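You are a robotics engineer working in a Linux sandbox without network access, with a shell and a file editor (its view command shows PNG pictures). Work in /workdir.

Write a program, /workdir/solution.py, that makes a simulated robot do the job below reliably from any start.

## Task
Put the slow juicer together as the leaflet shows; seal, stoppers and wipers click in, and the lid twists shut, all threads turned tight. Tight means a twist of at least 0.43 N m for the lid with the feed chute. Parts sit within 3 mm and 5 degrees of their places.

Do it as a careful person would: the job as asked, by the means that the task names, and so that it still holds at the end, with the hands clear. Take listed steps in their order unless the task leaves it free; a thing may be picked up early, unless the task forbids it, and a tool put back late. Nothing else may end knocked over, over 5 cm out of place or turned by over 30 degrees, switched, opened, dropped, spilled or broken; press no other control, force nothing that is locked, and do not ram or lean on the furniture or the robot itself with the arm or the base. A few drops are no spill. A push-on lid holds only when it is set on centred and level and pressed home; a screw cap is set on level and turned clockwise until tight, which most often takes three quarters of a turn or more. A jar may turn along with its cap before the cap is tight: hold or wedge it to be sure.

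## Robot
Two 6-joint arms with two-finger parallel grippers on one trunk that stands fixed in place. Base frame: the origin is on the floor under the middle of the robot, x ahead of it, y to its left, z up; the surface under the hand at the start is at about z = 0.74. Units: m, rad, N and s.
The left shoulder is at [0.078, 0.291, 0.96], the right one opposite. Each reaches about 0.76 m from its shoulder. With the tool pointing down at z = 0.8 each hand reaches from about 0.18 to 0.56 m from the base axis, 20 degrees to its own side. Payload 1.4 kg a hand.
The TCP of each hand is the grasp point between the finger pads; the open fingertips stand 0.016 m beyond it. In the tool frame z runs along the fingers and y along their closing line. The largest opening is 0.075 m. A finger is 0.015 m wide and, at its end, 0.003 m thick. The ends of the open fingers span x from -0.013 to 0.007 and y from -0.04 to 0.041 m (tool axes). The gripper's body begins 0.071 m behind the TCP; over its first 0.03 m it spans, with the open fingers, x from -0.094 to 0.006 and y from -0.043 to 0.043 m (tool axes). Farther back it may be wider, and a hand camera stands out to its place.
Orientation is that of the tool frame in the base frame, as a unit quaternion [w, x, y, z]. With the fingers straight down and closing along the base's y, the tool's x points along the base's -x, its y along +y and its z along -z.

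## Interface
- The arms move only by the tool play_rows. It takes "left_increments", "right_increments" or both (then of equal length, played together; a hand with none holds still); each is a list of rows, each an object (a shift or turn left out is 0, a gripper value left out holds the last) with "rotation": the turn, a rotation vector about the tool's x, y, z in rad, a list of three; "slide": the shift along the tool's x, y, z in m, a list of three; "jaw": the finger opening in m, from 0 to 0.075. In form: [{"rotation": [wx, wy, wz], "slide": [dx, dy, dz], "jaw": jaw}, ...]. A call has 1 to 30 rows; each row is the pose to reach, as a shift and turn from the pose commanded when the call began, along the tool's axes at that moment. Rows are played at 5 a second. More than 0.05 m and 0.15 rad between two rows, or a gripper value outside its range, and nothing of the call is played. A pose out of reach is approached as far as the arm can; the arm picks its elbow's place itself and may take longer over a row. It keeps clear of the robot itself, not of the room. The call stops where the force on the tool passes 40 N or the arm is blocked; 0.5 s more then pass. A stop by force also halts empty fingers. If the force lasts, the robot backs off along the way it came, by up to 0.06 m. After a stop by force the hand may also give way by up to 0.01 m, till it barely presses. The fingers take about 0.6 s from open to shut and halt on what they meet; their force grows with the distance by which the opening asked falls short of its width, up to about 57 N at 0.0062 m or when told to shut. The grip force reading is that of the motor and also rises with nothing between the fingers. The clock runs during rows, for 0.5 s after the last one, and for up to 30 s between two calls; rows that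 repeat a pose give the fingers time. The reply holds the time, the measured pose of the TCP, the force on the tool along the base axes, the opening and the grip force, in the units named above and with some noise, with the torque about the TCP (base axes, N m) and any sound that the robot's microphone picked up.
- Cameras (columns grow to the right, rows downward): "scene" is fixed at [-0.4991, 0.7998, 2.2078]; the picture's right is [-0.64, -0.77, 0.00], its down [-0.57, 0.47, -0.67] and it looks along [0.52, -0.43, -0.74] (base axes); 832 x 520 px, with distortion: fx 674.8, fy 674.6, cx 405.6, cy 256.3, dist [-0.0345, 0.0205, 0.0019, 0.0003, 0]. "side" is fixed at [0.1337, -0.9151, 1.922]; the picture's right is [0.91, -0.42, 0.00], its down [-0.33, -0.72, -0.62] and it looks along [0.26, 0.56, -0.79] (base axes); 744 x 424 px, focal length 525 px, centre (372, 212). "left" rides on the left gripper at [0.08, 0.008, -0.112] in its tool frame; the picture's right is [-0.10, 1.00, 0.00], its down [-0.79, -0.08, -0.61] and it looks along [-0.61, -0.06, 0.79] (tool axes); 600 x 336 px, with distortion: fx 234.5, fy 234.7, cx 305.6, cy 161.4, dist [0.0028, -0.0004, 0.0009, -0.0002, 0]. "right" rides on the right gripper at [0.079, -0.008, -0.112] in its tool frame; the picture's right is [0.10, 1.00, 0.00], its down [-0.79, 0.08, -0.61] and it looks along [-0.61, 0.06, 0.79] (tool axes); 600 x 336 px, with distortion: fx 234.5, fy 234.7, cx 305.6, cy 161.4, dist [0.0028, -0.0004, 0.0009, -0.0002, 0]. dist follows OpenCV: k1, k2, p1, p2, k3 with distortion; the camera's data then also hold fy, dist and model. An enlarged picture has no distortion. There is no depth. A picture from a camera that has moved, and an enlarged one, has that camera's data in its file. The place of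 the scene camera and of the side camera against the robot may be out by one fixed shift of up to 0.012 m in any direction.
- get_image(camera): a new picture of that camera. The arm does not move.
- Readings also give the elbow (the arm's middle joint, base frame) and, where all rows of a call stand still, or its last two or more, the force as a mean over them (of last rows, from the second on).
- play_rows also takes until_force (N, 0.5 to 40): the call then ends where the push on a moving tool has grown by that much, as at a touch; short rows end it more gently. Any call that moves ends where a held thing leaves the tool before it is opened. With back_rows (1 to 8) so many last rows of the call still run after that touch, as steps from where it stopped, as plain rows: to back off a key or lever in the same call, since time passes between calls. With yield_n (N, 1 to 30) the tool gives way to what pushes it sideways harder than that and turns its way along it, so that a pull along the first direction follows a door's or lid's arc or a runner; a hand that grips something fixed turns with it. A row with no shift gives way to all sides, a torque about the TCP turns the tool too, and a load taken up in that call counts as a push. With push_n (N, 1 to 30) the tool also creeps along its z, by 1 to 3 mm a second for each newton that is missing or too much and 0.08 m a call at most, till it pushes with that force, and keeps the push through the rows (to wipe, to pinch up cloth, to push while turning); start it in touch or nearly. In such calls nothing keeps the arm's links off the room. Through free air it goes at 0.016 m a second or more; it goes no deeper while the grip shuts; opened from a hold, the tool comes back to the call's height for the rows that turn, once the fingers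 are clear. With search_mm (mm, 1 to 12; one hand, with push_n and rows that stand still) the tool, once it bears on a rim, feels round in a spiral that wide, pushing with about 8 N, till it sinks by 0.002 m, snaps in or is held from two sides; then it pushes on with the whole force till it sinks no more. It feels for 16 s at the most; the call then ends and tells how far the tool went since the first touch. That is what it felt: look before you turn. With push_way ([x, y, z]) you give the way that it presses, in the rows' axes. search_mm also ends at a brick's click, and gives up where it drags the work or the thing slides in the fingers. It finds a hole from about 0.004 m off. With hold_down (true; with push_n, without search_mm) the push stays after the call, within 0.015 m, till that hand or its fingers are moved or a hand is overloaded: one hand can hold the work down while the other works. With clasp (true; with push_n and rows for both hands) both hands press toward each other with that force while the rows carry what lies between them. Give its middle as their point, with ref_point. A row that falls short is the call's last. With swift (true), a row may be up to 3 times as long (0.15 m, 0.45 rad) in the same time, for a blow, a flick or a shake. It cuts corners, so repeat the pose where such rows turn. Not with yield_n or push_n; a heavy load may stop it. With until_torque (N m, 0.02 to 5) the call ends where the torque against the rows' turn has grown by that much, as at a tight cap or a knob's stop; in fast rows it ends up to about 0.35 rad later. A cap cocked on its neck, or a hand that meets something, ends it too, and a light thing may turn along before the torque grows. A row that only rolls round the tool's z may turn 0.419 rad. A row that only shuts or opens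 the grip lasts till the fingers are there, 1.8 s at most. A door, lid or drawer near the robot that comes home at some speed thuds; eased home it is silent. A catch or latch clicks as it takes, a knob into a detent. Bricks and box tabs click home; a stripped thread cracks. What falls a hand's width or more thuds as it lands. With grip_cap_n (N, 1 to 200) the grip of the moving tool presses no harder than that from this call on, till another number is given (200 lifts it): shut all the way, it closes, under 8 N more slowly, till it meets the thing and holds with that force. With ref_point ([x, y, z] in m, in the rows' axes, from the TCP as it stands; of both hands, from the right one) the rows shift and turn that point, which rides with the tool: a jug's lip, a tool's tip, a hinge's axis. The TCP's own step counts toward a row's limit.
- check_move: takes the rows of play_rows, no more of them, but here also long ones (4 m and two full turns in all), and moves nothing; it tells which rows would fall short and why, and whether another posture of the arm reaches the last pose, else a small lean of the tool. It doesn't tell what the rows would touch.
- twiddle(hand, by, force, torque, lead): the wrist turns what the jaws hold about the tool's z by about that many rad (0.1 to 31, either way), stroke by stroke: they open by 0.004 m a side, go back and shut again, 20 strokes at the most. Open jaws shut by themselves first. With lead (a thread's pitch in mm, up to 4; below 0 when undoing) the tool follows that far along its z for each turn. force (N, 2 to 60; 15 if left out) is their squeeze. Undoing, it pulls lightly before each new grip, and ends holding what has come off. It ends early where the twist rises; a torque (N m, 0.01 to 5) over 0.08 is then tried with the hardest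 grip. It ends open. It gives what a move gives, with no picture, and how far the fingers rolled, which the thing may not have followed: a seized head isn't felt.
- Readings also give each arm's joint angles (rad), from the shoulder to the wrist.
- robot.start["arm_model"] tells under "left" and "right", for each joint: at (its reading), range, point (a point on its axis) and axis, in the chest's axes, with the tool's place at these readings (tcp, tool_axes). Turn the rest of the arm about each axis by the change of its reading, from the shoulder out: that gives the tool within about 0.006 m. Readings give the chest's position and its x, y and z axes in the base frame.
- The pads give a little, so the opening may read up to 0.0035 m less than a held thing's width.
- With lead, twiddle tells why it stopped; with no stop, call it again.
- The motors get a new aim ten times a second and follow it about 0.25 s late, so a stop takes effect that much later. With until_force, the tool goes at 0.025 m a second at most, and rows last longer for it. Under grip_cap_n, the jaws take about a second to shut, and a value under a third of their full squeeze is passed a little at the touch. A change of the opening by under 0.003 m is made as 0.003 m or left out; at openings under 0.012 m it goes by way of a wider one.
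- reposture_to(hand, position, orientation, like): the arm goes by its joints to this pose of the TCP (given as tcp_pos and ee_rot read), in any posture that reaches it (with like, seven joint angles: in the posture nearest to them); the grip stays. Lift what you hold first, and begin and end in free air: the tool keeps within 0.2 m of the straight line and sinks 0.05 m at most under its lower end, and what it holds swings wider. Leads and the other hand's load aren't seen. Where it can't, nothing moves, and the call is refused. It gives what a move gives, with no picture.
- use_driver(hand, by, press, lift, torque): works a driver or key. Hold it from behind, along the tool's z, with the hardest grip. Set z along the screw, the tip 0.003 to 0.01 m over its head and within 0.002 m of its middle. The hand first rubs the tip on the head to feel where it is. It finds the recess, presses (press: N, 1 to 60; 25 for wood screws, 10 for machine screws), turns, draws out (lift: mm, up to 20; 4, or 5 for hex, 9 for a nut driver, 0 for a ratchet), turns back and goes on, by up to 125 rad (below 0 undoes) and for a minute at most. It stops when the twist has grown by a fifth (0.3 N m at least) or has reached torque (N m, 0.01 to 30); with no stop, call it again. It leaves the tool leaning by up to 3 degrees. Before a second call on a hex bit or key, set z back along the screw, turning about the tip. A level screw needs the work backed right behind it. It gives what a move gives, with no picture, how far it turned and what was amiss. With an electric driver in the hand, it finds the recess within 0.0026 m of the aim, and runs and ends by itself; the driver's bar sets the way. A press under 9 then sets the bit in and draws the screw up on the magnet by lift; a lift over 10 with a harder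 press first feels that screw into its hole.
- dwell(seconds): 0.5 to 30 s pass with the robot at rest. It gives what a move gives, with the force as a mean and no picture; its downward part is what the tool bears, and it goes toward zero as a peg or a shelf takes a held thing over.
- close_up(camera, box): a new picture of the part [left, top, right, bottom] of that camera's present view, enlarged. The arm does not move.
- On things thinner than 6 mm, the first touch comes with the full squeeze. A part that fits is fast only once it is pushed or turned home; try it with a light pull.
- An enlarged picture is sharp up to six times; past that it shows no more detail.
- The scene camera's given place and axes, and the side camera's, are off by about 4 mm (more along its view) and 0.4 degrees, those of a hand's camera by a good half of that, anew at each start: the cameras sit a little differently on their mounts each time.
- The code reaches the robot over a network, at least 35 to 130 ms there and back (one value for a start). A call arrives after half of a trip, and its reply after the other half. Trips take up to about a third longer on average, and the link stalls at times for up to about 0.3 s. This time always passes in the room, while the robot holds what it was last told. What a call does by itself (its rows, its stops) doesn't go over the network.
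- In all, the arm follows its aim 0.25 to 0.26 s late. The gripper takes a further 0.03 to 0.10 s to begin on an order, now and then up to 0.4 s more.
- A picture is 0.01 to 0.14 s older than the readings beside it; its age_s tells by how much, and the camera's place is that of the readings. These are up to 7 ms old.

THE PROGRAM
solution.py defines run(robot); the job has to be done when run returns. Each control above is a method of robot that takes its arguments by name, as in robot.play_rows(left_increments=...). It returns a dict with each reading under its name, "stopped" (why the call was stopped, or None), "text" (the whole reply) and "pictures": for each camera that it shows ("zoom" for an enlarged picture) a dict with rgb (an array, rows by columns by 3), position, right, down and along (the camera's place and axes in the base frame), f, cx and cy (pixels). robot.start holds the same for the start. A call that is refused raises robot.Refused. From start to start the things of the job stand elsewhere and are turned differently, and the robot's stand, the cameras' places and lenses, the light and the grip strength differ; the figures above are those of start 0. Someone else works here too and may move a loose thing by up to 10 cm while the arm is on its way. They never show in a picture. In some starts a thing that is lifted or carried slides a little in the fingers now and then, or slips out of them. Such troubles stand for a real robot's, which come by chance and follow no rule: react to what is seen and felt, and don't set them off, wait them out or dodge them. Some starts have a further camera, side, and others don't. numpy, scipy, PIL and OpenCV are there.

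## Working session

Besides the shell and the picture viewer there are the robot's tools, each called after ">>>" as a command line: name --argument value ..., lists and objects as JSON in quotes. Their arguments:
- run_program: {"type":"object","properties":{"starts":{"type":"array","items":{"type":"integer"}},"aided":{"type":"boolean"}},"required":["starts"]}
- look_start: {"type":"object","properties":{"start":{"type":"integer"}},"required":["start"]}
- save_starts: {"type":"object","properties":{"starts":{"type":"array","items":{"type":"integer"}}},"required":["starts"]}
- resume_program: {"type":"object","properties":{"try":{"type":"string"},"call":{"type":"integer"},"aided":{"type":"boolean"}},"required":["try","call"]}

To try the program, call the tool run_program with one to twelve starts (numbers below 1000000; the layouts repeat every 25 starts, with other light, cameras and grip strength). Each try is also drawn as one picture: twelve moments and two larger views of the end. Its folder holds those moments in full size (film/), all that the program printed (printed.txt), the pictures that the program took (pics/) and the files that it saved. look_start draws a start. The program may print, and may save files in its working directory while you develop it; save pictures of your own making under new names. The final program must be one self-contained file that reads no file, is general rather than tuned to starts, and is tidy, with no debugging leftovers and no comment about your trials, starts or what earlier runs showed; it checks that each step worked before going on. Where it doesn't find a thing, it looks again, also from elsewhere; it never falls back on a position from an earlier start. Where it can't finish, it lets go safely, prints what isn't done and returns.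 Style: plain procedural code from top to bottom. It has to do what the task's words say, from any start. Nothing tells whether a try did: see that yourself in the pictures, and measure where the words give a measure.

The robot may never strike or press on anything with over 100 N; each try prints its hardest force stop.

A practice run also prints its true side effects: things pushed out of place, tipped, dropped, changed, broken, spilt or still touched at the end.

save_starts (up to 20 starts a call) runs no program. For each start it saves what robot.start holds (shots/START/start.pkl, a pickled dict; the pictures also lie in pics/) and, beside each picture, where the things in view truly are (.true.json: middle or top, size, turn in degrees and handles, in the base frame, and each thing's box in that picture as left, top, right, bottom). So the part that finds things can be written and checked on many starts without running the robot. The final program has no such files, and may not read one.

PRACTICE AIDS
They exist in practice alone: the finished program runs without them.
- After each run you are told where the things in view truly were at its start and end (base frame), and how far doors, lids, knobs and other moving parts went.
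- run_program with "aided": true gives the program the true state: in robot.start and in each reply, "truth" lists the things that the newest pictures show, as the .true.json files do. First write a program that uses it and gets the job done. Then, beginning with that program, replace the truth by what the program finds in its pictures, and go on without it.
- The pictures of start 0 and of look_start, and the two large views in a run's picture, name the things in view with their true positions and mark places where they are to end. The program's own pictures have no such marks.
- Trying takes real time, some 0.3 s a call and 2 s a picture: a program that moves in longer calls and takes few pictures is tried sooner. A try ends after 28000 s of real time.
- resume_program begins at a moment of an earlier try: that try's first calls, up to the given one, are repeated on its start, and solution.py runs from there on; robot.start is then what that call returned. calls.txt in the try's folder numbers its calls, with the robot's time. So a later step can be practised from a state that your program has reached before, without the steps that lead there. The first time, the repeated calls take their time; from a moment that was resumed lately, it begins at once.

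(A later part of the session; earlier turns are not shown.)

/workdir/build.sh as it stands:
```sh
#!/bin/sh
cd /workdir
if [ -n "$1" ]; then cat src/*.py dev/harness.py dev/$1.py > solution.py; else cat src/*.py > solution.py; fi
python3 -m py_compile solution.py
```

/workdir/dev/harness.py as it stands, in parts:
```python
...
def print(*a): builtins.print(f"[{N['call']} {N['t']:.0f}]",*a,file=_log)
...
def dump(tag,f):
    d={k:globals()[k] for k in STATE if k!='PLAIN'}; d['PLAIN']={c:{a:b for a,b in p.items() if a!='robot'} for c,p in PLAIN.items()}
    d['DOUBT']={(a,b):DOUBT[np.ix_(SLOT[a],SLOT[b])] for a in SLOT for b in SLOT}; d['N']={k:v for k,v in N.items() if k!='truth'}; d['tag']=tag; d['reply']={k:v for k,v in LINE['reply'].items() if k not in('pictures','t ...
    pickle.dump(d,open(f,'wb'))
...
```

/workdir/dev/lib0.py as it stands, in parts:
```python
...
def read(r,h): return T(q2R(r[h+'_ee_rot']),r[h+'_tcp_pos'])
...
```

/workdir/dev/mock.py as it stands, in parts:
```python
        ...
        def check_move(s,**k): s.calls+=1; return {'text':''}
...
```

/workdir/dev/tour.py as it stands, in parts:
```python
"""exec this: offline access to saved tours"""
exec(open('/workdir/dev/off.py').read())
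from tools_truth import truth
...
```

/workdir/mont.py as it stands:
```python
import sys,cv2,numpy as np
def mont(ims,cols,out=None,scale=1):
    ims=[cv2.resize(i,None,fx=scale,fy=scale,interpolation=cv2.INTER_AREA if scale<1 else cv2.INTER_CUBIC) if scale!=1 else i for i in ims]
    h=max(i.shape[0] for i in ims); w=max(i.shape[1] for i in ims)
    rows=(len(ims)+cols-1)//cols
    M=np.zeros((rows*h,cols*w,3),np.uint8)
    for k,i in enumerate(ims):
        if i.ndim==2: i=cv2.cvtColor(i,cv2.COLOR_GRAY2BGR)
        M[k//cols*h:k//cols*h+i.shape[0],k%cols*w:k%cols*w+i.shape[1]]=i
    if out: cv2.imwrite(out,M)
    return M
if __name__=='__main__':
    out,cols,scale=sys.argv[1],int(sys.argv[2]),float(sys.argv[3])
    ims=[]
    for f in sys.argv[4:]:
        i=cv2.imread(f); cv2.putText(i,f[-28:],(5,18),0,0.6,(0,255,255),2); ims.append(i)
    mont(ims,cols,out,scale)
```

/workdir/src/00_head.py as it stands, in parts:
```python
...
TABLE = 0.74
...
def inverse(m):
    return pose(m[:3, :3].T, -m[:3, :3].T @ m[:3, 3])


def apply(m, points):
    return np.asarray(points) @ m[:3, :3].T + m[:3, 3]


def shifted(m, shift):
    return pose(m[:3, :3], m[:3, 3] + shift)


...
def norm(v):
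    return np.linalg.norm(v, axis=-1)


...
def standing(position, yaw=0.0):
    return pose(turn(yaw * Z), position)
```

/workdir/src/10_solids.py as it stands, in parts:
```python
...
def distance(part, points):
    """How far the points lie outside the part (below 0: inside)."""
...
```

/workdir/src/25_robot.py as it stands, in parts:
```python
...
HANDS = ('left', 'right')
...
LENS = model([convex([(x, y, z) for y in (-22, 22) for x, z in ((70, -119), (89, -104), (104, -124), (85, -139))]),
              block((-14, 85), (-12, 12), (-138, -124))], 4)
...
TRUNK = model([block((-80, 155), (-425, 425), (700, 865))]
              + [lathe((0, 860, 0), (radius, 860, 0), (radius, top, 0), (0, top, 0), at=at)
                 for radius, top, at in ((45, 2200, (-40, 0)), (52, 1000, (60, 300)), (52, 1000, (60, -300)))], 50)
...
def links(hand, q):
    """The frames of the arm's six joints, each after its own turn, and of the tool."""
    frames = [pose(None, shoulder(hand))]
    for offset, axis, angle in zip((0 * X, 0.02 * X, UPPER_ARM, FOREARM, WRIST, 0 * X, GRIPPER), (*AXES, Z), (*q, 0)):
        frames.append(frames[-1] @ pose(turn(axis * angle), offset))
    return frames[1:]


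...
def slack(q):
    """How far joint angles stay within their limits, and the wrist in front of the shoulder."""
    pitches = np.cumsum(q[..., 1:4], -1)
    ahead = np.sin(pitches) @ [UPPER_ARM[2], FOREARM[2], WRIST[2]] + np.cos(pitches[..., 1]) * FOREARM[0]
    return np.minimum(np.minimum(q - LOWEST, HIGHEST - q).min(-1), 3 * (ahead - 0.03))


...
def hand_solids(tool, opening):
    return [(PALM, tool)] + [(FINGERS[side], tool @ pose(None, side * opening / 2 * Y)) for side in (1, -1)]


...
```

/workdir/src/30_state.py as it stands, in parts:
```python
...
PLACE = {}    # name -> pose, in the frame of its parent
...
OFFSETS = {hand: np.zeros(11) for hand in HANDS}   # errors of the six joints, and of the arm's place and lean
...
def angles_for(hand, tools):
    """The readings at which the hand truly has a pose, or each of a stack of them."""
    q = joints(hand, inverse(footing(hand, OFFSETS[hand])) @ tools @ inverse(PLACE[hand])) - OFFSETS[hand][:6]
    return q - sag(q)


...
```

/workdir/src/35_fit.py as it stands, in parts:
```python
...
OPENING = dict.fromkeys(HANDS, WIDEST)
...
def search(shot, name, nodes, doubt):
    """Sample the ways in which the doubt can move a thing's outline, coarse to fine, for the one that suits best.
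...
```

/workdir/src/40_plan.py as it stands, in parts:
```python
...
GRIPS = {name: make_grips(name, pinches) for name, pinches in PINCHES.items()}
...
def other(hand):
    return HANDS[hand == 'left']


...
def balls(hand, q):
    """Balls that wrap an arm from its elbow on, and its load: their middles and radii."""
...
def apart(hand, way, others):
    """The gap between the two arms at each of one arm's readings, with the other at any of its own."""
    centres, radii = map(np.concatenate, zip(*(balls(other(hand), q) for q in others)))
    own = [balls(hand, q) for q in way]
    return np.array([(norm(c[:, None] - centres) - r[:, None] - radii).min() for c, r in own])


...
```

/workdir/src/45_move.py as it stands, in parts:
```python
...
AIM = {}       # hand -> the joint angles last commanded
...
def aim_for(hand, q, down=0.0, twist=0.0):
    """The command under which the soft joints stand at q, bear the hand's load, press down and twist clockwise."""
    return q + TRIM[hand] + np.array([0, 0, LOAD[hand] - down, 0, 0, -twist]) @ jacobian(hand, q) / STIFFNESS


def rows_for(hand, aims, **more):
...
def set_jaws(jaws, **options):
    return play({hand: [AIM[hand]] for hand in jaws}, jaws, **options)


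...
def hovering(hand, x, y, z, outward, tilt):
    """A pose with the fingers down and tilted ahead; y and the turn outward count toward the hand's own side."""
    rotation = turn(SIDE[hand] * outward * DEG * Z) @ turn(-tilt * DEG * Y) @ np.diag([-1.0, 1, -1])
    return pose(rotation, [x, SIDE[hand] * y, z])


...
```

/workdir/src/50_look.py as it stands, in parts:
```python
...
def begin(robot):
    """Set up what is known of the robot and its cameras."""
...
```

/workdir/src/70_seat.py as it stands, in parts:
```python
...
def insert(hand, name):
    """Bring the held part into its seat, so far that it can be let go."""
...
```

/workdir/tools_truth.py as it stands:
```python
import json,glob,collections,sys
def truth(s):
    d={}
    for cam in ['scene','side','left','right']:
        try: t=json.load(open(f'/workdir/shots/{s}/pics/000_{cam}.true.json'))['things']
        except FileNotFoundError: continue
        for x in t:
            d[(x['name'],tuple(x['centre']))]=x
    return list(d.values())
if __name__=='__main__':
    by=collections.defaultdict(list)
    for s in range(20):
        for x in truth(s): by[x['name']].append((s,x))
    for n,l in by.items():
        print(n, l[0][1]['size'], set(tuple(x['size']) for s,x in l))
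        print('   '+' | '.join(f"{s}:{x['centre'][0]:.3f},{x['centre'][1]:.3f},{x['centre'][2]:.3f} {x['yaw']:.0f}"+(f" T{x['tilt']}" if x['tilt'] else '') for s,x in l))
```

```bash
cd /workdir && cat dev/mock.py dev/m8.py dev/m7.py dev/harness.py dev/off.py dev/ed.py bs.sh
```

```text
"""python3 dev/mock.py starts...: runs solution.py (dev build) against a perfect kinematic robot, no pictures."""
import sys,os,pickle,time
os.environ['OMP_NUM_THREADS']=os.environ['OPENBLAS_NUM_THREADS']='1'
import numpy as np
for st in sys.argv[1:]:
    d=f'/tmp/mock/000_start{st}'; os.makedirs(d,exist_ok=True); os.chdir(d)
    if os.path.exists('log.txt'): os.remove('log.txt')
    G={'MOCK':True}; exec(compile(open('/workdir/solution.py').read(),'solution.py','exec'),G)
    class Rob:
        class Refused(Exception): pass
        def __init__(s):
            s.start=pickle.load(open(f'/workdir/shots/{st}/start.pkl','rb')); s.m={h:G['read_pose'](s.start,h) for h in G['HANDS']}; s.jaw=dict.fromkeys(s.m,0.075); s.t=0; s.calls=0
        def reply(s):
            r={'stopped':None,'t':s.t,'text':''}; s.calls+=1
            for h,m in s.m.items():
                q=G['joints'](h,m)
                if h in G['LOAD']:
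                    for _ in range(3): q=G['joints'](h,m)-(G['aim_for'](h,q)-q-G['TRIM'][h])
                m=G['links'](h,getattr(s,'true',{}).get(h,q))[-1]
                r.update({h+'_tcp_pos':m[:3,3].tolist(),h+'_ee_rot':np.roll(G['Rotation'].from_matrix(m[:3,:3]).as_quat(),1).tolist(),h+'_opening':max(s.jaw[h],G.get('WIDTH',{}).get(h,0)-0.001),h+'_joint angles':[0]*7,h+'_ft_force':[0,0,0],h+'_moment':[0,0,0],h+'_gripper_force':0})
            return r
        def play_rows(s,**k):
            for h in s.m:
                rows=k.get(h+'_increments')
                if not rows: continue
                assert len(rows)<=30; prev=np.eye(4)
                for row in rows:
                    m=G['pose'](G['turn'](row['rotation']),row['slide']); dp=np.linalg.norm(m[:3,3]-prev[:3,3]); da=np.linalg.norm(G['turn_of'](G['inverse'](prev)@m)); prev=m
                    assert dp<=0.05 and da<=0.15,(dp,da)
                    if G['slack'](G['joints'](h,s.m[h]@m))<0: G['print']('  !! LIMIT',h,np.degrees(G['joints'](h,s.m[h]@m)))
                    s.jaw[h]=row.get('jaw',s.jaw[h])
                s.m[h]=s.m[h]@m; n=len(rows)
            s.t+=0.2*n+0.6; return s.reply()
        def reposture_to(s,hand,position,orientation,like):
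            s.m[hand]=G['pose'](G['Rotation'].from_quat(np.roll(orientation,-1)).as_matrix(),position); s.t+=1; return s.reply()
        def check_move(s,**k): s.calls+=1; return {'text':''}
        def dwell(s,seconds): s.t+=seconds; return s.reply()
    def enlarge(camera,box):
        p=G['PLAIN'][camera]; k=p['size'][0]/(box[2]-box[0]); return dict(camera=camera,f=p['f']*k,centre=(p['centre']-box[:2])*k,size=p['size'],robot=G['robot_in_view'](camera))
    def measure(views,*a,**k):
        out=dict.fromkeys(n for _,n in views); txt=[]
        for sh,n in views:
            c=len(G['edge_points'](sh,n)[0]) if sh else 0
            if c>=12: out[n]=0.7
            txt.append(f"{sh['camera'][:2] if sh else '--'}:{n}:{c}")
        G['DOUBT'][:]*=0.2
        if len(txt)<14: G['print']('  look',' '.join(txt))
        return out
    G['WIDTH']={}; _pick=G['pick']; _lg=G['let_go']; _pk=G['lower']
    def pick(hand,name,grip,width): G['WIDTH'][hand]=width; return _pick(hand,name,grip,width)
    def let_go(hand,*a):
        n=G['held_by'](hand); _lg(hand,*a); G['WIDTH'][hand]=0
        if np.linalg.norm(G['on_seat'](n)[:2,3])<0.015: m=G['on_seat'](n); G['put'](n,G['seat_of'](n)@G['standing'](None,G['heading'](m[:3,0])))
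    def peck(hand,name,yaw,aside,hs,f): _pk(hand,name,yaw,aside,hs,f); G['follow']({hand:[G['WANT'][hand]]}); return hs[-1]-0.002
    _play=G['follow']
    def follow(ways,*a,**k):
        r=_play(ways,*a,**k)
        if 'down' in k: G['LINE']['robot'].true={h:w[-1] for h,w in ways.items()}; G['call']('dwell',seconds=0); G['LINE']['robot'].true={}
        return r
    G.update(follow=follow,pick=pick,let_go=let_go,lower=peck)
    G.update(enlarge=enlarge,measure=measure,checkpoint=lambda tag:G['print']('CHECKPOINT',tag))
    r=Rob(); t=time.time(); G['run'](r); print(st,'sim',round(r.t),'calls',r.calls,'cpu',round(time.time()-t),'limit',open('log.txt').read().count('LIMIT'))
def survey():
    if not MERIT: truth_init(); dev_survey(); MERIT.update(dict.fromkeys(PARTS,0.7))
def check_table(*a): pass
def allow_jolt(*a): pass
def snaps(): return 2
_place_base=place_base
def place_base():
    WIDTH.update(left=0.004,right=0.004); _place_base(); WIDTH.clear()
@guard
def run(robot):
    begin(robot)
    for names in STEPS:
        if not carry_out(names): give_up([names]); builtins.print('GAVE UP',names); return
        if names[0]==os.environ.get('UNTIL'): return
def stroke(*a): return True
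def review_grip(*a): pass
STATE+=['MERIT']
_survey=survey
def survey():
    _survey()
    if not N.get('surveyed'): N['surveyed']=1; checkpoint('survey')
_Setback_init=Setback.__init__
def _init(s,*a): _Setback_init(s,*a); N['sb']=N.get('sb',0)+1; dump('fail',f"fail{N['sb']}.pkl"); builtins.print(f"[{N['call']}] setback:",*a)
Setback.__init__=_init
@guard
def run(robot):
    tag='survey'
    if robot.start['t']>0: tag=restore(robot)
    else:
        begin(robot)
        for h in HANDS: see_fingers(h)
    for names in STEPS[[s[0] for s in STEPS].index(tag)+1 if tag!='survey' else 0:]:
        if not carry_out(names): give_up([names]); builtins.print('GAVE UP',names); return
        checkpoint(names[0])
        if names[0]==UNTIL: break
    builtins.print('DONE',N['t'])
UNTIL='pusher'

# ================= dev harness
import os,sys,time,json,pickle,re,glob,traceback,builtins
np.set_printoptions(precision=2, suppress=True, linewidth=220)
cv2.setNumThreads(1)
sys.path.insert(0,'/workdir')
_s=open('/workdir/dev/env.py').read(); exec(_s[_s.index('NAMES='):])
from tools_truth import truth as _truth
_m=re.search(r'start(\d+)',os.getcwd()); START=int(_m.group(1)) if _m else 0
_log=open('log.txt','a',buffering=1); N={'call':0,'ov':0,'t':0}; _T0=time.time()
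def print(*a): builtins.print(f"[{N['call']} {N['t']:.0f}]",*a,file=_log)
class Spy:
    def __init__(s,r): s.r=r; s.start=r.start; s.Refused=r.Refused
    def __getattr__(s,n):
        def f(**k):
            r=getattr(s.r,n)(**k); N['call']+=1; N['t']=r.get('t',N['t'])
            x=[(a,b) for a,b in r.items() if not a.startswith(('left_','right_','chest')) and a not in('t','text','truth','pictures','stopped') and 'joints allow' not in a]
            if n not in('close_up','check_move') and (r.get('stopped') or x): print('  !!',n,r.get('stopped'),str(x)[:300])
            if n=='check_move' and 'would' in r['text']: print('  check:',r['text'][:130])
            if 'truth' in r: N['truth']=r['truth']
            return r
        return f
_measure=measure
def measure(views,*a,**k):
    b={n:where(n) for _,n in views}; r=_measure(views,*a,**k); names=list(dict.fromkeys(n for _,n in views))
    shots=list({id(s):s for s,_ in views if s}.values())
    if DRAW and shots:
        os.makedirs('views',exist_ok=True)
        pickle.dump(dict(where={n:where(n) for n in PLACE},support=r,shots=[dict(camera=s['camera'],f=s['f'],centre=s['centre'],size=s['size'],jpg=cv2.imencode('.jpg',s['rgb'][...,::-1],[1,97,cv2.IMWRITE_JPEG_SAMPLING_FACTOR,cv2.IMWRITE_JPEG_SAMPLING_FACTOR_444])[1],names=[n for x,n in views if x is s]) for s in shots],
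            state={k:dict(globals()[k]) for k in('PLACE','PARENT','ANGLES','OPENING','OFFSETS')}),open(f"views/{N['ov']+1:03d}.pkl",'wb'))
        N['ov']+=1; os.makedirs('ov',exist_ok=True)
        ims=[draw(s,[n for x,n in views if x is s],size=400,label=f"{N['ov']} {s['camera']}") for s in shots[:4]]
        cv2.imwrite(f"ov/{N['ov']:03d}.jpg",np.hstack(ims))
    print(f"  ov{N['ov']}",','.join(s['camera'][:2] for s in shots),' '.join(f"{n}:{r[n]:.2f}"+(f"{((middle(n)-apply(b[n],pivot(n)))/MM).round(1)}" if len(names)<4 else '') for n in names if r[n] is not None))
    return r
DRAW=True
STATE=['PLACE','PARENT','OFFSETS','ANGLES','OPENING','AIM','WANT','TRIM','LOAD','ADRIFT','PLAIN','MOUNT']
def checkpoint(tag):
    call('dwell',seconds=0.5); os.makedirs('/workdir/ck',exist_ok=True); dump(tag,f"/workdir/ck/{START}_{N['t']:.1f}_{os.path.basename(os.getcwd())[:3]}.pkl"); print('CHECKPOINT',tag,'call',N['call'])
def dump(tag,f):
    d={k:globals()[k] for k in STATE if k!='PLAIN'}; d['PLAIN']={c:{a:b for a,b in p.items() if a!='robot'} for c,p in PLAIN.items()}
    d['DOUBT']={(a,b):DOUBT[np.ix_(SLOT[a],SLOT[b])] for a in SLOT for b in SLOT}; d['N']={k:v for k,v in N.items() if k!='truth'}; d['tag']=tag; d['reply']={k:v for k,v in LINE['reply'].items() if k not in('pictures','truth')}
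    pickle.dump(d,open(f,'wb'))
def restore(robot):
    r=robot.start; fs=glob.glob(f'/workdir/ck/{START}_*.pkl'); fs=sorted(fs,key=lambda f:abs(float(f.split('_')[-2])-r['t']))[:8]; ds=[pickle.load(open(f,'rb')) for f in fs]
    d=min(ds,key=lambda d:sum(norm(np.subtract(d['reply'][h+'_tcp_pos'],r[h+'_tcp_pos'])) for h in HANDS)+0.002*abs(d['reply']['t']-r['t']))
    for k in STATE:
        if k in d: globals()[k].clear(); globals()[k].update(d[k])
    for (a,b),v in d['DOUBT'].items():
        if a in SLOT and b in SLOT: DOUBT[np.ix_(SLOT[a],SLOT[b])]=v
    for h in HANDS: LOAD.setdefault(h,0.0)
    if 'left mat' not in PLACE: dev_mats()
    N.update(d['N']); LINE.update(robot=robot,reply=r); print('RESTORED',d['tag'],d['reply']['t'],r['t'],[np.subtract(d['reply'][h+'_tcp_pos'],r[h+'_tcp_pos'])/MM for h in HANDS]); return d['tag']
def dev_mats():
    tr=_truth(START%25); w=min([t for t in tr if t['name']=='silicone wiper'],key=lambda t:t['centre'][1]); b=[t for t in tr if 'brush' in t['name']][0]
    for n,t,a,o in(('left mat',w,90,(167,116)),('right mat',b,0,(171,-68))): assume(n,standing([*t['centre'][:2],TABLE],(t['yaw']+a)*DEG)@pose(None,[o[0]*MM,o[1]*MM,0]),(3,3,0.3),(0.1,0.1,1))
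def truth_init():
    tr=_truth(START%25); T=truth_poses(tr); tilt={NAMES.get(t['name']):t['tilt'] for t in tr}
    f=f'/workdir/dev/al{START%25}.pkl'
    for t in tr:
        n=NAMES.get(t['name'])
        if n in LIE_DOWN and t['tilt']>50 and globals().get('MOCK'): T[n]=(n,t)
    if os.path.exists(f) and not globals().get('MOCK'):
        for n,m in pickle.load(open(f,'rb'))['place'].items():
            if n in PARTS and (n=='lid' or tilt.get(n)): T[n]=m
    dev_mats()
    if 'lid' not in T: T['lid']=resting('lid',np.eye(3),apply(where('right mat'),[0.2,0.11,0]))
    for n,m in T.items():
        if type(m) is tuple: T[n]=resting(n,turn(np.random.default_rng(START+int(os.environ.get('SEED',0))).uniform(0,6.28)*Z)@turn(m[1]['tilt']*DEG*Y),np.array(m[1]['centre']))
    for n,m in T.items(): assume(n,m,(4,4,3 if tilt.get(n) else 1),(6,6,3) if tilt.get(n) or n=='lid' else (0.7,0.7,3))
def tool_pose(hand,x,y,z,az,tilt): return pose(turn(SIDE[hand]*az*DEG*Z)@turn(-tilt*DEG*Y)@np.diag([-1.,1,-1]),[x,SIDE[hand]*y,z])
def dev_survey():
    for h in HANDS: see_fingers(h)
    names=[n for n in PARTS if n in PLACE]
    look(['base'],fixed_cameras())
    for k,p in enumerate([(0.27,0.36,0.98,0,-8),(0.47,0.40,0.97,10,14),(0.30,0.17,1.02,-35,10),(0.27,0.45,1.04,5,25)]):
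        follow({h:in_steps(h,[WANT[h],joints(h,tool_pose(h,*p))]) for h in HANDS})
        for h in HANDS:
            shots=[enlarge(h+' camera',b) for b in([10,0,310,168],[290,0,590,168])]
            measure([(s,n) for n in names for s in shots])
    print('offsets',[OFFSETS[h]/np.r_[[DEG]*6,[MM]*3,DEG,DEG] for h in HANDS])
def guard(f):
    def run(robot):
        try: f(Spy(robot))
        except Exception: traceback.print_exc(file=_log); dump('fail','fail.pkl'); builtins.print('FAILED',traceback.format_exc().strip().split(chr(10))[-1][:150])
        print('END real',round(time.time()-_T0),'cpu',round(time.process_time()))
    return run
def calib_views(names,count,dist=(0.2,0.26,0.32)):
    rng=np.random.default_rng(1)
    for h in HANDS:
        travel(other(h),tool_pose(other(h),0.3,0.45,1.0,20,10)); seen=[]
        for k in range(count):
            n=names[k%len(names)]; tools,ways=view_poses(h,middle(n)+0.02*Z*(n=='base'),dist); q=angles_for(h,tools)
            c=np.minimum(effort(h,tools[:,None]),np.inf)*0.1+0.03*norm(q-ANGLES[h])+rng.random(len(q))*0.1+((tools@PLACE[h+' camera'])[:,0,3]<0.13)*9
            if seen: c-=np.min([norm(ways-w) for w in seen],0)
            for i in np.argsort(c)[:200]:
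                if clearance([tools[i]],WIDEST,obstacles()).min()>0.019 and travel(h,tools[i],False): break
            seen.append(ways[i]); call('dwell',seconds=0.5); loosen(h,0.5,0.15)
            look(names,eyes(h))
        go_home(h)
def dev_lying(name,hand):
    p=middle(name); p[2]=0.755; aim_camera(hand,p[None]+np.zeros((2,1)),distances=(0.2,),skip=[name]); shots=[shoot(c,p[None],0.03) for c in eyes(hand)+fixed_cameras()]
    t=rest_tilts(name)[1]; s=best_guess(name,[(resting(name,turn(a*DEG*Z)@turn(t*Y),p),4,12) for a in range(0,360,30)],shots[:1])
    print('lying',s,where(name)[:3,2]); measure([(x,name) for x in shots])
def dev_reseat():
    if not N.get('v2') and 'drum' in PARENT:
        N['v2']=1; PLACE['base']=shifted(PLACE['base'],0.0015*Z); loosen('base',1,0.2)
        for n in SEATS:
            if n in PARENT: m=on_seat(n); assume(n,seat_of(n)@standing(0.0015*Z*('stopper' in n),heading(m[:3,0])),0.5,0.4)

def save_shots(shots,f):
    def solid(p): return [k for k,v in dict(TRUNK=TRUNK,PALM=PALM,LENS=LENS,LINK=LINK,KNUCKLE=KNUCKLE,F1=FINGERS[1],F2=FINGERS[-1]).items() if v is p][0]
    pickle.dump([dict(camera=s['camera'],f=s['f'],centre=s['centre'],tag=None if 'view' in s['camera'] else 'parked',robot=[(solid(p),m,g) for p,m,g in s['robot']],jpg=cv2.imencode('.jpg',s['rgb'][...,::-1],[1,98,cv2.IMWRITE_JPEG_SAMPLING_FACTOR,cv2.IMWRITE_JPEG_SAMPLING_FACTOR_444])[1]) for s in shots if s],open(f,'wb'))
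_find_base=find_base
def find_base(shots):
    if not MERIT and not globals().get('MOCK'): save_shots(shots,f'/workdir/tours/{START}_shots.pkl'); dump('tour',f'/workdir/tours/{START}_state.pkl')
    _find_base(shots)
"""exec this: loads src + a checkpoint offline. load(ckfile)"""
import glob,pickle,os,sys,time; sys.path.insert(0,"/workdir")
os.environ['OMP_NUM_THREADS']=os.environ['OPENBLAS_NUM_THREADS']='1'
for f in sorted(glob.glob('/workdir/src/*.py')): exec(open(f).read())
np.set_printoptions(precision=2, suppress=True, linewidth=200)
def load(f):
    d=pickle.load(open(f,'rb'))
    for k in ['PLACE','PARENT','OFFSETS','ANGLES','OPENING','AIM','WANT','TRIM','LOAD','ADRIFT','PLAIN','MOUNT']:
        if k in d: globals()[k].clear(); globals()[k].update(d[k])
    for h in HANDS: LOAD.setdefault(h,0.)
    for (a,b),v in d['DOUBT'].items():
        if a in SLOT and b in SLOT: DOUBT[np.ix_(SLOT[a],SLOT[b])]=v
    return d
from mont import mont
_s=open('/workdir/dev/env.py').read(); exec(_s[_s.index('NAMES='):])
def view(f):
    """restore the state of a saved look; gives its shots"""
    d=pickle.load(open(f,'rb'))
    for k,v in d['state'].items(): globals()[k].clear(); globals()[k].update(v)
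    out=[]
    for s in d['shots']:
        sh=make_shot(dict(rgb=cv2.imdecode(s['jpg'],1)[...,::-1].copy(),f=s['f'],cx=s['centre'][0],cy=s['centre'][1]),s['camera']); sh['names']=s['names']; out.append(sh)
    return out,d['support']
def sub(f,a,b,n=1):
    f='/workdir/'+(f if '/' in f else [x for x in __import__('glob').glob('src/'+f+'*',root_dir='/workdir')][0])
    s=open(f).read(); assert s.count(a)>=1,(f,a); s=s.replace(a,b) if n==0 else s.replace(a,b,n); open(f,'w').write(s)
def cut(f,a,b,new):
    f='/workdir/'+(f if '/' in f else [x for x in __import__('glob').glob('src/'+f+'*',root_dir='/workdir')][0])
    s=open(f).read(); i=s.index(a); j=s.index(b,i) if b else len(s); open(f,'w').write(s[:i]+new+s[j:])
for s in "$@"; do echo -n "$s: "; grep -h 'stroke\|grips\|Setback' /tmp/mock/*start$s/log.txt | sed 's/^\[[0-9 ]*\] //; s/\(\.[0-9][0-9]\)[0-9]*/\1/g; s/  */ /g; s/grips 0.0. //g; s/stroke //g' | tr '\n' ' ' | cut -c1-200; done
```

```bash
cd /workdir && cat > /tmp/a.py <<'E'
import sys; sys.path.insert(0,'/workdir')
from tools_truth import truth
import numpy as np
for s in range(20):
    t=[x for x in truth(s) if 'motor' in x['name'] or 'base' in x['name']][0]
    print(s,np.round(t['centre'][:2],3),round(t['yaw']),end=' | ')
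E
python3 /tmp/a.py; echo; grep -h "check:" runs/038_start58/log.txt | cut -c1-200 | sort | uniq -c | sort -rn | head -8; ls runs/038_start58 runs/038_start66 | head -50
```

```text
0 [ 0.48 -0.04] -92 | 1 [0.465 0.019] -22 | 2 [ 0.513 -0.074] 1 | 3 [0.481 0.014] 173 | 4 [ 0.382 -0.102] 4 | 5 [0.585 0.032] -20 | 6 [ 0.566 -0.034] 9 | 7 [0.492 0.039] 179 | 8 [0.435 0.008] -180 | 9 [ 0.539 -0.053] 28 | 10 [0.479 0.081] 8 | 11 [ 0.554 -0.081] 165 | 12 [0.452 0.025] -28 | 13 [ 0.434 -0.029] 6 | 14 [0.602 0.037] -2 | 15 [0.431 0.008] -95 | 16 [ 0.542 -0.055] 160 | 17 [ 0.504 -0.001] 5 | 18 [0.53  0.022] -164 | 19 [0.592 0.048] -40 | 
      1 [787 709]   check: left hand would fall short: row 4 (row 4: the arm would meet the other arm; short by 0.013 m and 0.035 rad; another posture of the
      1 [786 709]   check: left hand would fall short: row 2, 4 (row 2: the arm would meet the other arm; short by 0.021 m and 0.07 rad; another posture of t
      1 [785 709]   check: left hand would fall short: row 2, 4 (row 2: the arm would meet the other arm; short by 0.024 m and 0.07 rad; another posture of t
      1 [784 709]   check: left hand would fall short: row 2 (row 2: the arm would meet the other arm; short by 0.017 m and 0.052 rad; another posture of the
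      1 [783 709]   check: left hand would fall short: row 2, 4 (row 2: the arm would meet the other arm; short by 0.02 m and 0.07 rad; another posture of th
      1 [782 709]   check: left hand would fall short: row 2, 4 (row 2: the arm would meet the other arm; short by 0.05 m and 0.157 rad; another posture of t
      1 [781 709]   check: left hand would fall short: row 5, 6 (row 5: the arm would meet the robot's body; short by 0.043 m and 0.175 rad; another posture 
      1 [685 627]   check: left hand would fall short: row 2, 4 (row 2: the arm would meet the other arm; short by 0.054 m and 0.175 rad; another posture of 
runs/038_start58:
calls.txt
fail1.pkl
fail2.pkl
fail3.pkl
fail4.pkl
fail5.pkl
fail6.pkl
fail7.pkl
film
film.png
log.txt
ov
pics
printed.txt
solution.py
views

runs/038_start66:
calls.txt
fail1.pkl
fail2.pkl
fail3.pkl
fail4.pkl
fail5.pkl
fail6.pkl
fail7.pkl
film
film.png
log.txt
ov
pics
printed.txt
solution.py
views
```

```bash
cd /workdir && cat src/55_find.py | sed -n 150,308p
```

```text
    Leeway is how much of a part counts as having its colour in any case.
    """
    colours = []
    for spot, chosen in patches:
        put(name, resting(name, rotations[0], spot))
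        shifts = square(PATCH / 2, 8 * MM)
        colours.append((np.maximum(tinted(chosen, name, shifts)[0], leeway) * vacant(name, spot + shifts)).max())
    some = rotations[::3 if len(rotations) > 9 else 1]
    rough = [(*max((sweep(name, rotation, spot, PATCH / 2, chosen, leeway) for rotation in some), key=first), chosen)
             for (spot, chosen), colour in zip(patches, colours) if colour >= 0.4 * max(colours)]
    rough.sort(key=first, reverse=True)
    guesses = []
    for score, m, chosen in rough[:1] + [guess for guess in rough[1:4] if guess[0] > 0.6 * rough[0][0]]:
        chosen = best_shots(apply(m, PAINTED[name]), shots, 8) or chosen
        fine = [sweep(name, rotation, apply(m, pivot(name)), 0.015, chosen, leeway) for rotation in rotations]
        guesses += [(*guess, chosen) for k, guess in enumerate(fine)
                    if guess[0] >= max(fine[k - 1][0], fine[(k + 1) % len(fine)][0])]
    return sorted(guesses, key=first, reverse=True)


def slant_doubt(name, m):
    """How far, in degrees, a part at pose m may lean because its foot is on a mat's edge."""
    points = apply(m, PARTS[name]['skin'])
    foot = points[points[:, 2] < points[:, 2].min() + 3 * MM]
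    on_edge = name in SEATS and np.ptp([floor_under(foot, margin) for margin in (-8 * MM, 8 * MM)]) > 0
    return 0.7 + on_edge * 0.6 * np.arctan2(MAT - TABLE, norm(np.ptp(foot, axis=0)) / 1.4) / DEG


def appraise(name, shots):
    """Fit a part from where it is taken to be. Gives the merit of its edges and colour, and the fit."""
    result, before = fit([(shots[k], name) for k in DICE.permutation(len(shots))]), PLACE[name]
    put(name, result['where'][name])
    colour = tinted(shots, name, np.zeros((1, 3)))[0][0]
    PLACE[name] = before
    result['colour'] = colour
    return np.average(result['support'], weights=result['count'] + 1) + 0.3 * colour, result


def try_pose(name, m, shots):
    """Fit a part from a guess. Gives its merit, the fit, and the prior that goes with it."""
    slant = slant_doubt(name, m) + 3 * (m[2, 2] < 0.9) if name in SEATS else 0.15 + 0.4 * (name == 'base')
    prior = m, (4, 4, 0.5 + 0.4 * slant) if name in SEATS else (10, 10, 0.7), (slant, slant, 6)
    assume(name, *prior)
    return *appraise(name, shots), prior


def locate(name, patches, shots):
    """Seek a part on some patches of the table, and take it to be at the best find."""
    offers = []
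    for leeway, (rank, rotations) in itertools.product((0.0, 1.0), enumerate(rests(name))):
        if offers and max(map(first, offers)) > (0.9 if name in LIE_DOWN and not leeway else 0.55):
            break
        guesses = guesses_for(name, rotations, patches, shots, leeway)
        for _, m, chosen in guesses[:1] + [guess for guess in guesses[:4] if guess[0] > 0.75 * guesses[0][0]]:
            merit, *found = try_pose(name, m, chosen)
            print('   guess', name, rank, round(merit, 2), round(found[0]['colour'], 2), middle(name), found[0]['support'])
            offers.append((merit - 0.12 * (rank > 0 and name not in LIE_DOWN), *found, chosen))
    MERIT[name], result, prior, chosen = max(offers, key=first)
    m = result['where'][name]
    if name in ('base', 'drum') or abs(m[2, 2]) < 0.9:
        tries = [try_pose(name, turned(m, yaw * Z, apply(m, pivot(name))), chosen) for yaw in (0, np.pi, np.pi)]
        print('flip', name, MERIT[name], np.array([t[0] for t in tries]))
        MERIT[name], result, prior = max(tries + [(MERIT[name], result, prior)], key=first)
    assume(name, *prior)
    if name in MATS:
        put(name, result['where'][name])
    elif MERIT[name] >= LEAST_MERIT:
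        take_over(result)
    print('located', name, round(MERIT[name], 2), round(result['colour'], 2), middle(name) / MM, 'tilt', round(angle_between(Z, where(name)[:3, 2]) / DEG), 'yaw', round(heading(where(name)[:3, 0]) / DEG))


def locate_again(name, shots):
    """Seek a part anew, close to where it is taken to be."""
    spot = middle(name) * [1, 1, 0] + TABLE * Z
    chosen = best_shots(apply(where(name), PAINTED[name]), shots, 5)
    if chosen:
        locate(name, [(spot, chosen)], shots)


def find_base(shots):
    """Find the base, and by it the errors of the places from which the pictures were taken."""
    few = [shot for shot in shots if MERIT or shot['camera'] in (*fixed_cameras(), VIEWS['left'][0])]
    locate('base', patches_of(few), few)
    for camera in dict.fromkeys(shot['camera'] for shot in shots):
        measure([(shot, 'base') for shot in shots if shot['camera'] == camera])
    locate_again('base', shots)


def close_shots(name):
    """Pictures of a part from close by, from two sides."""
    hands = [hand for hand in sorted(HANDS, key=lambda hand: -SIDE[hand] * middle(name)[1]) if not held_by(hand)]
    hand, points, ray, shots = hands[0], apply(where(name), PAINTED[name]), None, []
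    for view in VIEWS[hand][len(TOUR):]:
        if aim_camera(hand, points, ray, distances=(0.2, 0.26, 0.32), skip=[name]):
            call('dwell', seconds=0.5)
            shot = shoot(hand + ' camera', points, 0.025)
            shots += remembered([shot], view) if shot else []
            ray = unit(where(hand + ' camera')[:3, 3] - middle(name))
    go_home(hand)
    return shots


def in_place(name, shots, share):
    """Whether the pictures, as far as they show its place, bear a part out by a share of its former merit."""
    chosen = best_shots(apply(where(name), PAINTED[name]), shots, 4)
    chosen = [shot for shot in chosen if len(edge_points(shot, name)[0]) > 25]
    if not chosen:
        return True
    kept = DOUBT.copy()
    loosen(name, (1, 1, 0.3), (0.3, 0.3, 1))
    merit, result = appraise(name, chosen)
    N['placed'] = N.get('placed', '') + f' {name[:6]}:{merit / MERIT[name]:.2f}' * int(merit < 0.85 * MERIT[name])
    if merit > max(share * MERIT[name], LEAST_MERIT) and norm(result['where'][name][:3, 3] - where(name)[:3, 3]) > 2 * MM:
        take_over(result)
    else:
        DOUBT[:] = kept
    return merit > share * MERIT[name]


def check_table(hands, names=('base', *ORDER_OF_SEARCH)):
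    """See from where the hands are that none of the loose parts has been moved."""
    shots = [shot for camera in fixed_cameras() + [hand + ' camera' for hand in hands] for shot in wide_shots(camera)]
    moved = [name for name in names if name not in PARENT and name not in DOUBTED and not in_place(name, shots, 0.55)]
    print('table', N.pop('placed', ''))
    DOUBTED.update(moved)
    if moved:
        raise Setback(f'the {moved[0]} is not where it was')


def survey():
    """Look the whole table over: check the loose parts that are known, and seek the others."""
    for hand in HANDS:
        travel(hand, resting_pose(hand, 0.35), needed=False)
    shots = [shot for camera in fixed_cameras() for shot in wide_shots(camera)]
    for hand in HANDS:
        shots += [] if held_by(hand) else tour(hand)
        go_home(hand)
    if MERIT.get('base', 0) < LEAST_MERIT or not in_place('base', shots, 0.75):
        find_base(shots)
        if MERIT['base'] < LEAST_MERIT:
            raise Setback('the base is not to be seen')
    sought = [name for name in MATS + ORDER_OF_SEARCH
              if name not in PLACE or not (name in PARENT or name in MATS or in_place(name, shots, 0.75))]
    print('survey', N.pop('placed', ''), sought)
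    patches = patches_of(shots)
    for name in sought:
        lose(name)
    for name in sought:
        locate(name, patches, shots)
    for name in MATS:
        locate_again(name, shots)
    for name in sought:
        if name in SEATS and (MERIT[name] < 0.62 or where(name)[2, 2] < np.cos(4 * DEG) and name != 'brush'):
            locate_again(name, shots + close_shots(name))
    unseen = [name for name in sought if name in SEATS and MERIT[name] < LEAST_MERIT]
    for name in unseen:
        lose(name)
    if unseen:
        raise Setback(f'the {unseen[0]} is not to be seen')
```

```bash
cd /workdir && cat > dev/m9.py <<'E'
@guard
def run(robot):
    begin(robot); rng=np.random.default_rng(START); out=[]
    set_jaws(dict.fromkeys(HANDS,0.004))
    grips=GRIPS['base']; tools=dict(zip(HANDS,(grips['tool'],np.roll(grips['tool'],-18,1))))
    while len(out)<450:
        m=standing([rng.uniform(0.28,0.6),rng.uniform(-0.1,0.1),TABLE+0.03],rng.uniform(0,6.28)); k=rng.integers(36); ij=rng.integers(len(grips['tool']),size=2)
        load=rng.choice([0,15]); inn=rng.uniform(-0.1,0.35)
        q={h:angles_for(h,m@shifted(tools[h][i,k],-inn*tools[h][i,k][:3,3]*[1,1,0])) for h,i in zip(HANDS,ij)}
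        a={h:aim_for(h,q[h],-load) for h in HANDS}
        if min(slack(x) for x in [*q.values(),*a.values()])<0.09 or np.abs(grips['tilt'][ij]).max()>1.1: continue
        g=apart('left',[a['left']],[a['right']])[0]
        if not -0.02<g<0.05: continue
        t=robot.check_move(**{h+'_increments':rows_for(h,[a[h]]) for h in HANDS})['text']
        out.append((a,t))
    while len(out)<700:
        h=HANDS[rng.integers(2)]; a=angles_for(h,hovering(h,rng.uniform(0.1,0.35),rng.uniform(-0.15,0.45),rng.uniform(0.8,1.1),rng.uniform(-150,100),rng.uniform(-20,70))@standing(None,rng.uniform(-1,1)))
        if slack(a)<0.05: continue
        c,r=balls(h,a); g=(distance(TRUNK,c)-r).min()
        if not -0.03<g<0.06 or apart(h,[a],[AIM[other(h)]])<0.06: continue
        out.append(({h:a},robot.check_move(**{h+'_increments':rows_for(h,[a])})['text']))
    pickle.dump((out,dict(AIM)),open('/workdir/dev/verdicts.pkl','wb'))
E
./build.sh m9
```

```text
(no output)
```

>>> run_program --starts '[0]'

```text
start 0: the program ran to its end; ended at 46 s after 703 calls; force stops 0; side effects: none; picture: runs/039_start0/film.png
truly, at the start (base frame, m): juicer motor base middle [0.48, -0.04, 0.827], turned -92.0 degrees; juice beaker middle [0.487, -0.286, 0.795], turned 78.0 degrees; foam sieve middle [0.368, -0.368, 0.762], turned -6.0 degrees; pulp cup middle [0.504, -0.394, 0.8], turned -70.0 degrees; cleaning brush middle [0.299, -0.323, 0.765], turned -1.0 degrees; juicing drum middle [0.6, 0.338, 0.786], turned -89.0 degrees; wiper frame middle [0.433, 0.473, 0.77], turned -174.0 degrees; steel strainer middle [0.413, 0.258, 0.777], turned -66.0 degrees; auger middle [0.488, -0.503, 0.773], turned -91.0 degrees; feed funnel middle [0.636, -0.443, 0.766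], turned 179.0 degrees; food pusher middle [0.31, -0.529, 0.797], turned 96.0 degrees; shaft seal middle [0.326, 0.475, 0.76], turned 78.0 degrees; juice stopper middle [0.331, 0.358, 0.761], turned -53.0 degrees; pulp stopper middle [0.304, 0.157, 0.754], turned 69.0 degrees; silicone wiper middle [0.317, 0.275, 0.775], turned -89.0 degrees; silicone wiper middle [0.318, 0.22, 0.775], turned -89.0 degrees
truly, at the end (base frame, m): juicer motor base middle [0.48, -0.04, 0.827], turned -92.0 degrees; juice beaker middle [0.487, -0.286, 0.795], turned 78.0 degrees; foam sieve middle [0.368, -0.368, 0.762], turned -6.0 degrees; pulp cup middle [0.504, -0.394, 0.8], turned -70.0 degrees; cleaning brush middle [0.299, -0.323, 0.765], turned -1.0 degrees; juicing drum middle [0.6, 0.338, 0.786], turned -89.0 degrees; wiper frame middle [0.433, 0.473, 0.77], turned -174.0 degrees; steel strainer middle [0.413, 0.258, 0.777], turned -66.0 degrees; auger middle [0.488, -0.503, 0.773], turned -91.0 degrees; feed funnel middle [0.636, -0.443, 0.766], turned 179.0 degrees; food pusher middle [0.31, -0.529, 0.797], turned 96.0 degrees; shaft seal middle [0.326, 0.475, 0.76], turned 78.0 degrees; juice stopper middle [0.331, 0.358, 0.761], turned -53.0 degrees; pulp stopper middle [0.304, 0.157, 0.754], turned 69.0 degrees; silicone wiper middle [0.317, 0.275, 0.775], turned -89.0 degrees; silicone wiper middle [0.318, 0.22, 0.775], turned -89.0 degrees
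```

```bash
cd /workdir && cat > /tmp/a.py <<'E'
exec(open('/workdir/dev/off.py').read())
import re,collections
load('runs/038_start58/fail1.pkl')
for h in HANDS: OFFSETS[h][:]=0; OPENING[h]=0.004; PLACE[h]=np.eye(4)
out,aim=pickle.load(open('dev/verdicts.pkl','rb'))
print(collections.Counter(re.sub(r'[-\d.]+','#',t)[:150] for a,t in out).most_common(12))
def cloud(h,q):
    t=links(h,q)[-1]; return np.vstack([apply(m,p['skin']) for p,m in hand_solids(t,0.004)+[(LENS,t)]])
rows=[]
for a,t in out[:450]:
    g=apart('left',[a['left']],[a['right']])[0]
    c=cloud('left',a['left']); tr=links('right',a['right'])[-1]
    d=min(distance(p,apply(inverse(m),c)).min() for p,m in hand_solids(tr,0.004)+[(LENS,tr)])
    rows.append((g,d,'other arm' in t,'body' in t))
rows=np.array(rows); ok=rows[:,3]==0
for col in(0,1):
    for lo in np.arange(-0.02,0.075,0.005):
        s=ok&(rows[:,col]>=lo)&(rows[:,col]<lo+0.005)
        if s.any(): print(round(lo*1000),f'{int(rows[s,2].sum())}/{s.sum()}',end=' | ')
    print()
print('body in pairs',rows[:,3].sum())
r=[]
for a,t in out[450:]:
    (h,q),=a.items(); c,rr=balls(h,q); d=distance(TRUNK,c)-rr; r.append((d.min(),'body' in t,np.argmin(d)))
r=np.array(r)
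for lo in np.arange(-0.03,0.06,0.01):
    s=(r[:,0]>=lo)&(r[:,0]<lo+0.01); print(round(lo*1000),f'{int(r[s,1].sum())}/{s.sum()}',end=' | ')
E
python3 /tmp/a.py
```

```text
[('every row is in reach', 596), ("left hand would fall short: row # (row #: the arm would meet the robot's body; short by # m and # rad; no clear posture reaches the last pose from her", 29), ("right hand would fall short: row # (row #: the arm would meet the robot's body; short by # m and # rad; no clear posture reaches the last pose from he", 22), ('right hand would fall short: row # (row #: the arm would meet the other arm; short by # m and # rad; another posture of the arm reaches the last pose)', 16), ('left hand would fall short: row # (row #: the arm would meet the other arm; short by # m and # rad; another posture of the arm reaches the last pose)\n', 10), ('left hand would fall short: row # (row #: joint # at its end (# is at the shoulder); short by # m and # rad; another posture of the arm reaches the la', 7), ('right hand would fall short: row # (row #: joint # at its end (# is at the shoulder); short by # m and # rad; another posture of the arm reaches the l', 6), ('left hand would fall short: row # (row #: the arm would meet the other arm; short by # m and # rad; another posture of the arm reaches the last pose)', 5), ("right hand would fall short: row # (row #: the arm would meet the robot's body; short by # m and # rad; another posture of the arm reaches the last po", 3), ("left hand would fall short: row # (row #: the arm would meet the robot's body; short by # m and # rad; another posture of the arm reaches the last pos", 3), ('right hand would fall short: row # (row #: the arm would meet the other arm; short by # m and # rad; no clear posture reaches the last pose from here;', 2), ('left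 hand would fall short: row # (row #: joint # at its end (# is at the shoulder); short by # m and # rad; no clear posture reaches the last pose fr', 1)]
-20 11/43 | -15 10/62 | -10 9/52 | -5 3/45 | 0 1/37 | 5 0/35 | 10 0/48 | 15 0/25 | 20 0/19 | 25 0/19 | 30 0/22 | 35 0/14 | 40 0/16 | 45 0/13 | 
-15 1/1 | -10 0/6 | -5 1/8 | 0 4/24 | 5 3/42 | 10 1/42 | 15 3/38 | 20 1/42 | 25 7/53 | 30 4/56 | 35 3/42 | 40 3/55 | 45 2/33 | 50 0/7 | 55 1/1 | 
body in pairs 0.0
-30 21/22 | -20 13/17 | -10 12/25 | 0 8/36 | 10 2/28 | 20 0/23 | 30 0/35 | 40 1/33 | 50 0/31 | 
```

```bash
cd /workdir && cat > /tmp/a.py <<'E'
exec(open('/workdir/dev/off.py').read())
import re,collections
load('runs/038_start58/fail1.pkl')
for h in HANDS: OFFSETS[h][:]=0; OPENING[h]=0.004; PLACE[h]=np.eye(4)
out,aim=pickle.load(open('dev/verdicts.pkl','rb'))
R=[]
for a,t in out[:450]:
    (cl,rl),(cr,rr)=balls('left',a['left']),balls('right',a['right'])
    D=norm(cl[:,None]-cr)-rl[:,None]-rr
    i,j=np.unravel_index(np.argmin(D),D.shape)
    bad='other arm' in t
    R.append((bad,D))
    if bad: print(t[:5],re.search(r'short by ([\d.]+)',t).group(1),'gap',round(D.min()*1e3),i,j,'vs now',round(apart('left',[a['left']],[aim['right']])[0]*1e3),round(apart('right',[a['right']],[aim['left']])[0]*1e3), 'body',round(D[:3,:3].min()*1e3),'arm',round(min(D[9:].min(),D[:,9:].min())*1e3))
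print([ (round(D[:3,:3].min()*1e3),round(min(D[9:].min(),D[:,9:].min())*1e3)) for b,D in R if not b and min(D[:3,:3].min(),D[9:].min(),D[:,9:].min())<0.005])
E
python3 /tmp/a.py
```

```text
left  0.011 gap -10 9 2 vs now 340 46 body 35 arm -10
right 0.014 gap -5 9 2 vs now 255 113 body 20 arm -5
left  0.006 gap -17 14 9 vs now 442 -34 body 44 arm -17
right 0.016 gap -7 2 9 vs now 374 66 body 40 arm -7
right 0.009 gap -19 9 9 vs now 386 10 body 14 arm -19
right 0.027 gap -7 2 9 vs now 402 69 body 21 arm -7
left  0.072 gap -1 14 13 vs now 193 61 body 75 arm -1
left  0.007 gap -9 9 2 vs now 306 129 body 14 arm -9
left  0.003 gap -9 9 2 vs now 355 51 body 5 arm -9
left  0.006 gap -9 9 1 vs now 347 120 body 26 arm -9
left  0.006 gap -12 0 9 vs now 445 -21 body 42 arm -12
left  0.009 gap -20 9 14 vs now 181 161 body 32 arm -20
right 0.029 gap -20 9 0 vs now 240 87 body 6 arm -20
left  0.004 gap -12 9 2 vs now 328 -11 body 26 arm -12
left  0.005 gap -10 1 9 vs now 295 120 body 27 arm -10
right 0.016 gap -5 1 9 vs now 378 46 body 26 arm -5
right 0.119 gap -15 9 0 vs now 261 21 body 29 arm -15
right 0.007 gap 1 2 9 vs now 428 -13 body 23 arm 1
right 0.017 gap -15 2 9 vs now 398 128 body 2 arm -15
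left  0.014 gap -19 9 2 vs now 241 105 body 5 arm -19
right 0.005 gap -11 14 9 vs now 464 -48 body 13 arm -11
left  0.016 gap -15 2 9 vs now 335 56 body 29 arm -15
right 0.011 gap -13 0 9 vs now 414 23 body 38 arm -13
right 0.01 gap -4 9 2 vs now 291 58 body 37 arm -4
right 0.007 gap -19 14 9 vs now 413 -12 body 5 arm -19
right 0.008 gap -8 9 2 vs now 253 119 body 28 arm -8
right 0.067 gap -13 14 14 vs now 307 15 body 21 arm -13
left  0.005 gap -16 0 9 vs now 351 75 body -11 arm -16
right 0.01 gap -16 9 14 vs now 362 137 body 22 arm -16
right 0.041 gap -20 1 9 vs now 438 -39 body 16 arm -20
left  0.006 gap -14 9 14 vs now 314 176 body 5 arm -14
left  0.019 gap -5 9 1 vs now 263 111 body 37 arm -5
left  0.037 gap -14 1 9 vs now 304 108 body 25 arm -14
right 0.026 gap -17 2 9 vs now 447 32 body 25 arm -17
[(9, -18), (6, 2), (25, -14), (-6, -12), (12, 4), (35, 4), (30, -7), (32, -15), (22, -16), (2, -2), (53, -6), (41, 4), (31, 3), (26, -11), (33, -14), (38, -10), (14, 5), (21, -13), (30, -1), (44, 0), (27, -12), (35, -9), (19, -17), (37, -11), (49, -9), (36, -13), (34, -5), (0, 14), (17, -19), (5, -16), (-9, -11), (29, -8), (28, -16), (-2, -6), (-9, 21), (-7, -10), (41, -3), (32, -18), (13, 1), (28, -14), (3, 36), (24, -10), (26, 3), (39, -12), (38, -15), (52, -6), (28, -7), (40, -5), (13, -5), (29, -17), (2, 24), (14, -17), (6, -18), (37, 4), (4, -9), (0, -15), (20, -20), (37, 3), (33, -11), (47, -3), (12, -13), (21, -6), (20, -14), (45, 1), (12, -3), (4, 2), (36, -16), (31, -13), (24, -7), (36, 1), (0, -18), (37, -14), (33, -14), (29, 2), (7, -2), (3, -19), (37, -13), (19, -7), (42, -1), (36, -12), (-6, -6), (16, -5), (31, -4), (36, -16), (60, 3), (-1, -15), (4, 37), (-2, 4), (50, -11), (36, -18), (11, -12), (35, 0), (2, -1), (33, -18), (33, -5), (32, -10), (32, -16), (-3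, -10), (44, -13), (46, -3), (25, -11), (43, -3), (28, -9), (7, -15), (2, 21), (9, -13), (1, 7), (15, 3), (11, -9), (47, -7), (34, -7), (41, -5), (32, -12), (3, -5), (35, 2), (17, -17), (36, 4), (43, -16), (-5, -11), (8, -5), (38, -2), (26, -8), (0, -11), (-7, 16), (40, -8), (-3, -6), (24, -16), (41, -6), (9, -8), (3, -11), (17, -9), (41, -13), (29, -4), (2, 4), (-10, 36), (45, -10), (29, -16), (17, 4), (18, -16), (12, -1), (23, 2), (44, -3), (8, 1), (33, -7), (-3, 15), (-1, 13), (15, -9), (32, -16), (32, -4), (34, -11), (34, -13), (25, -12), (24, 4), (6, -11), (-2, 23), (34, -19), (39, 0), (-8, -18), (33, -1), (14, -4), (26, -5), (-2, 1), (34, -18), (12, -16), (69, 2), (23, -1), (5, -4), (11, -14), (27, -5), (64, -9), (46, -2), (1, -18), (26, 1), (-7, -13), (35, -14), (40, 1), (16, -4), (-1, 11), (-11, -17), (18, -9), (6, -15), (33, -8), (13, -11), (27, -4), (-5, 32), (4, -8), (24, -3), (-1, 1), (44, -14), (26, 3), (28, -13), (29, -7), (7, -3), (34, -10), (36, -9), (21, -3), (-4, -17), (9, -13), (26, -14), (17, 5), (43, 0), (-12, 9), (30, 3), (41, -8)]
```

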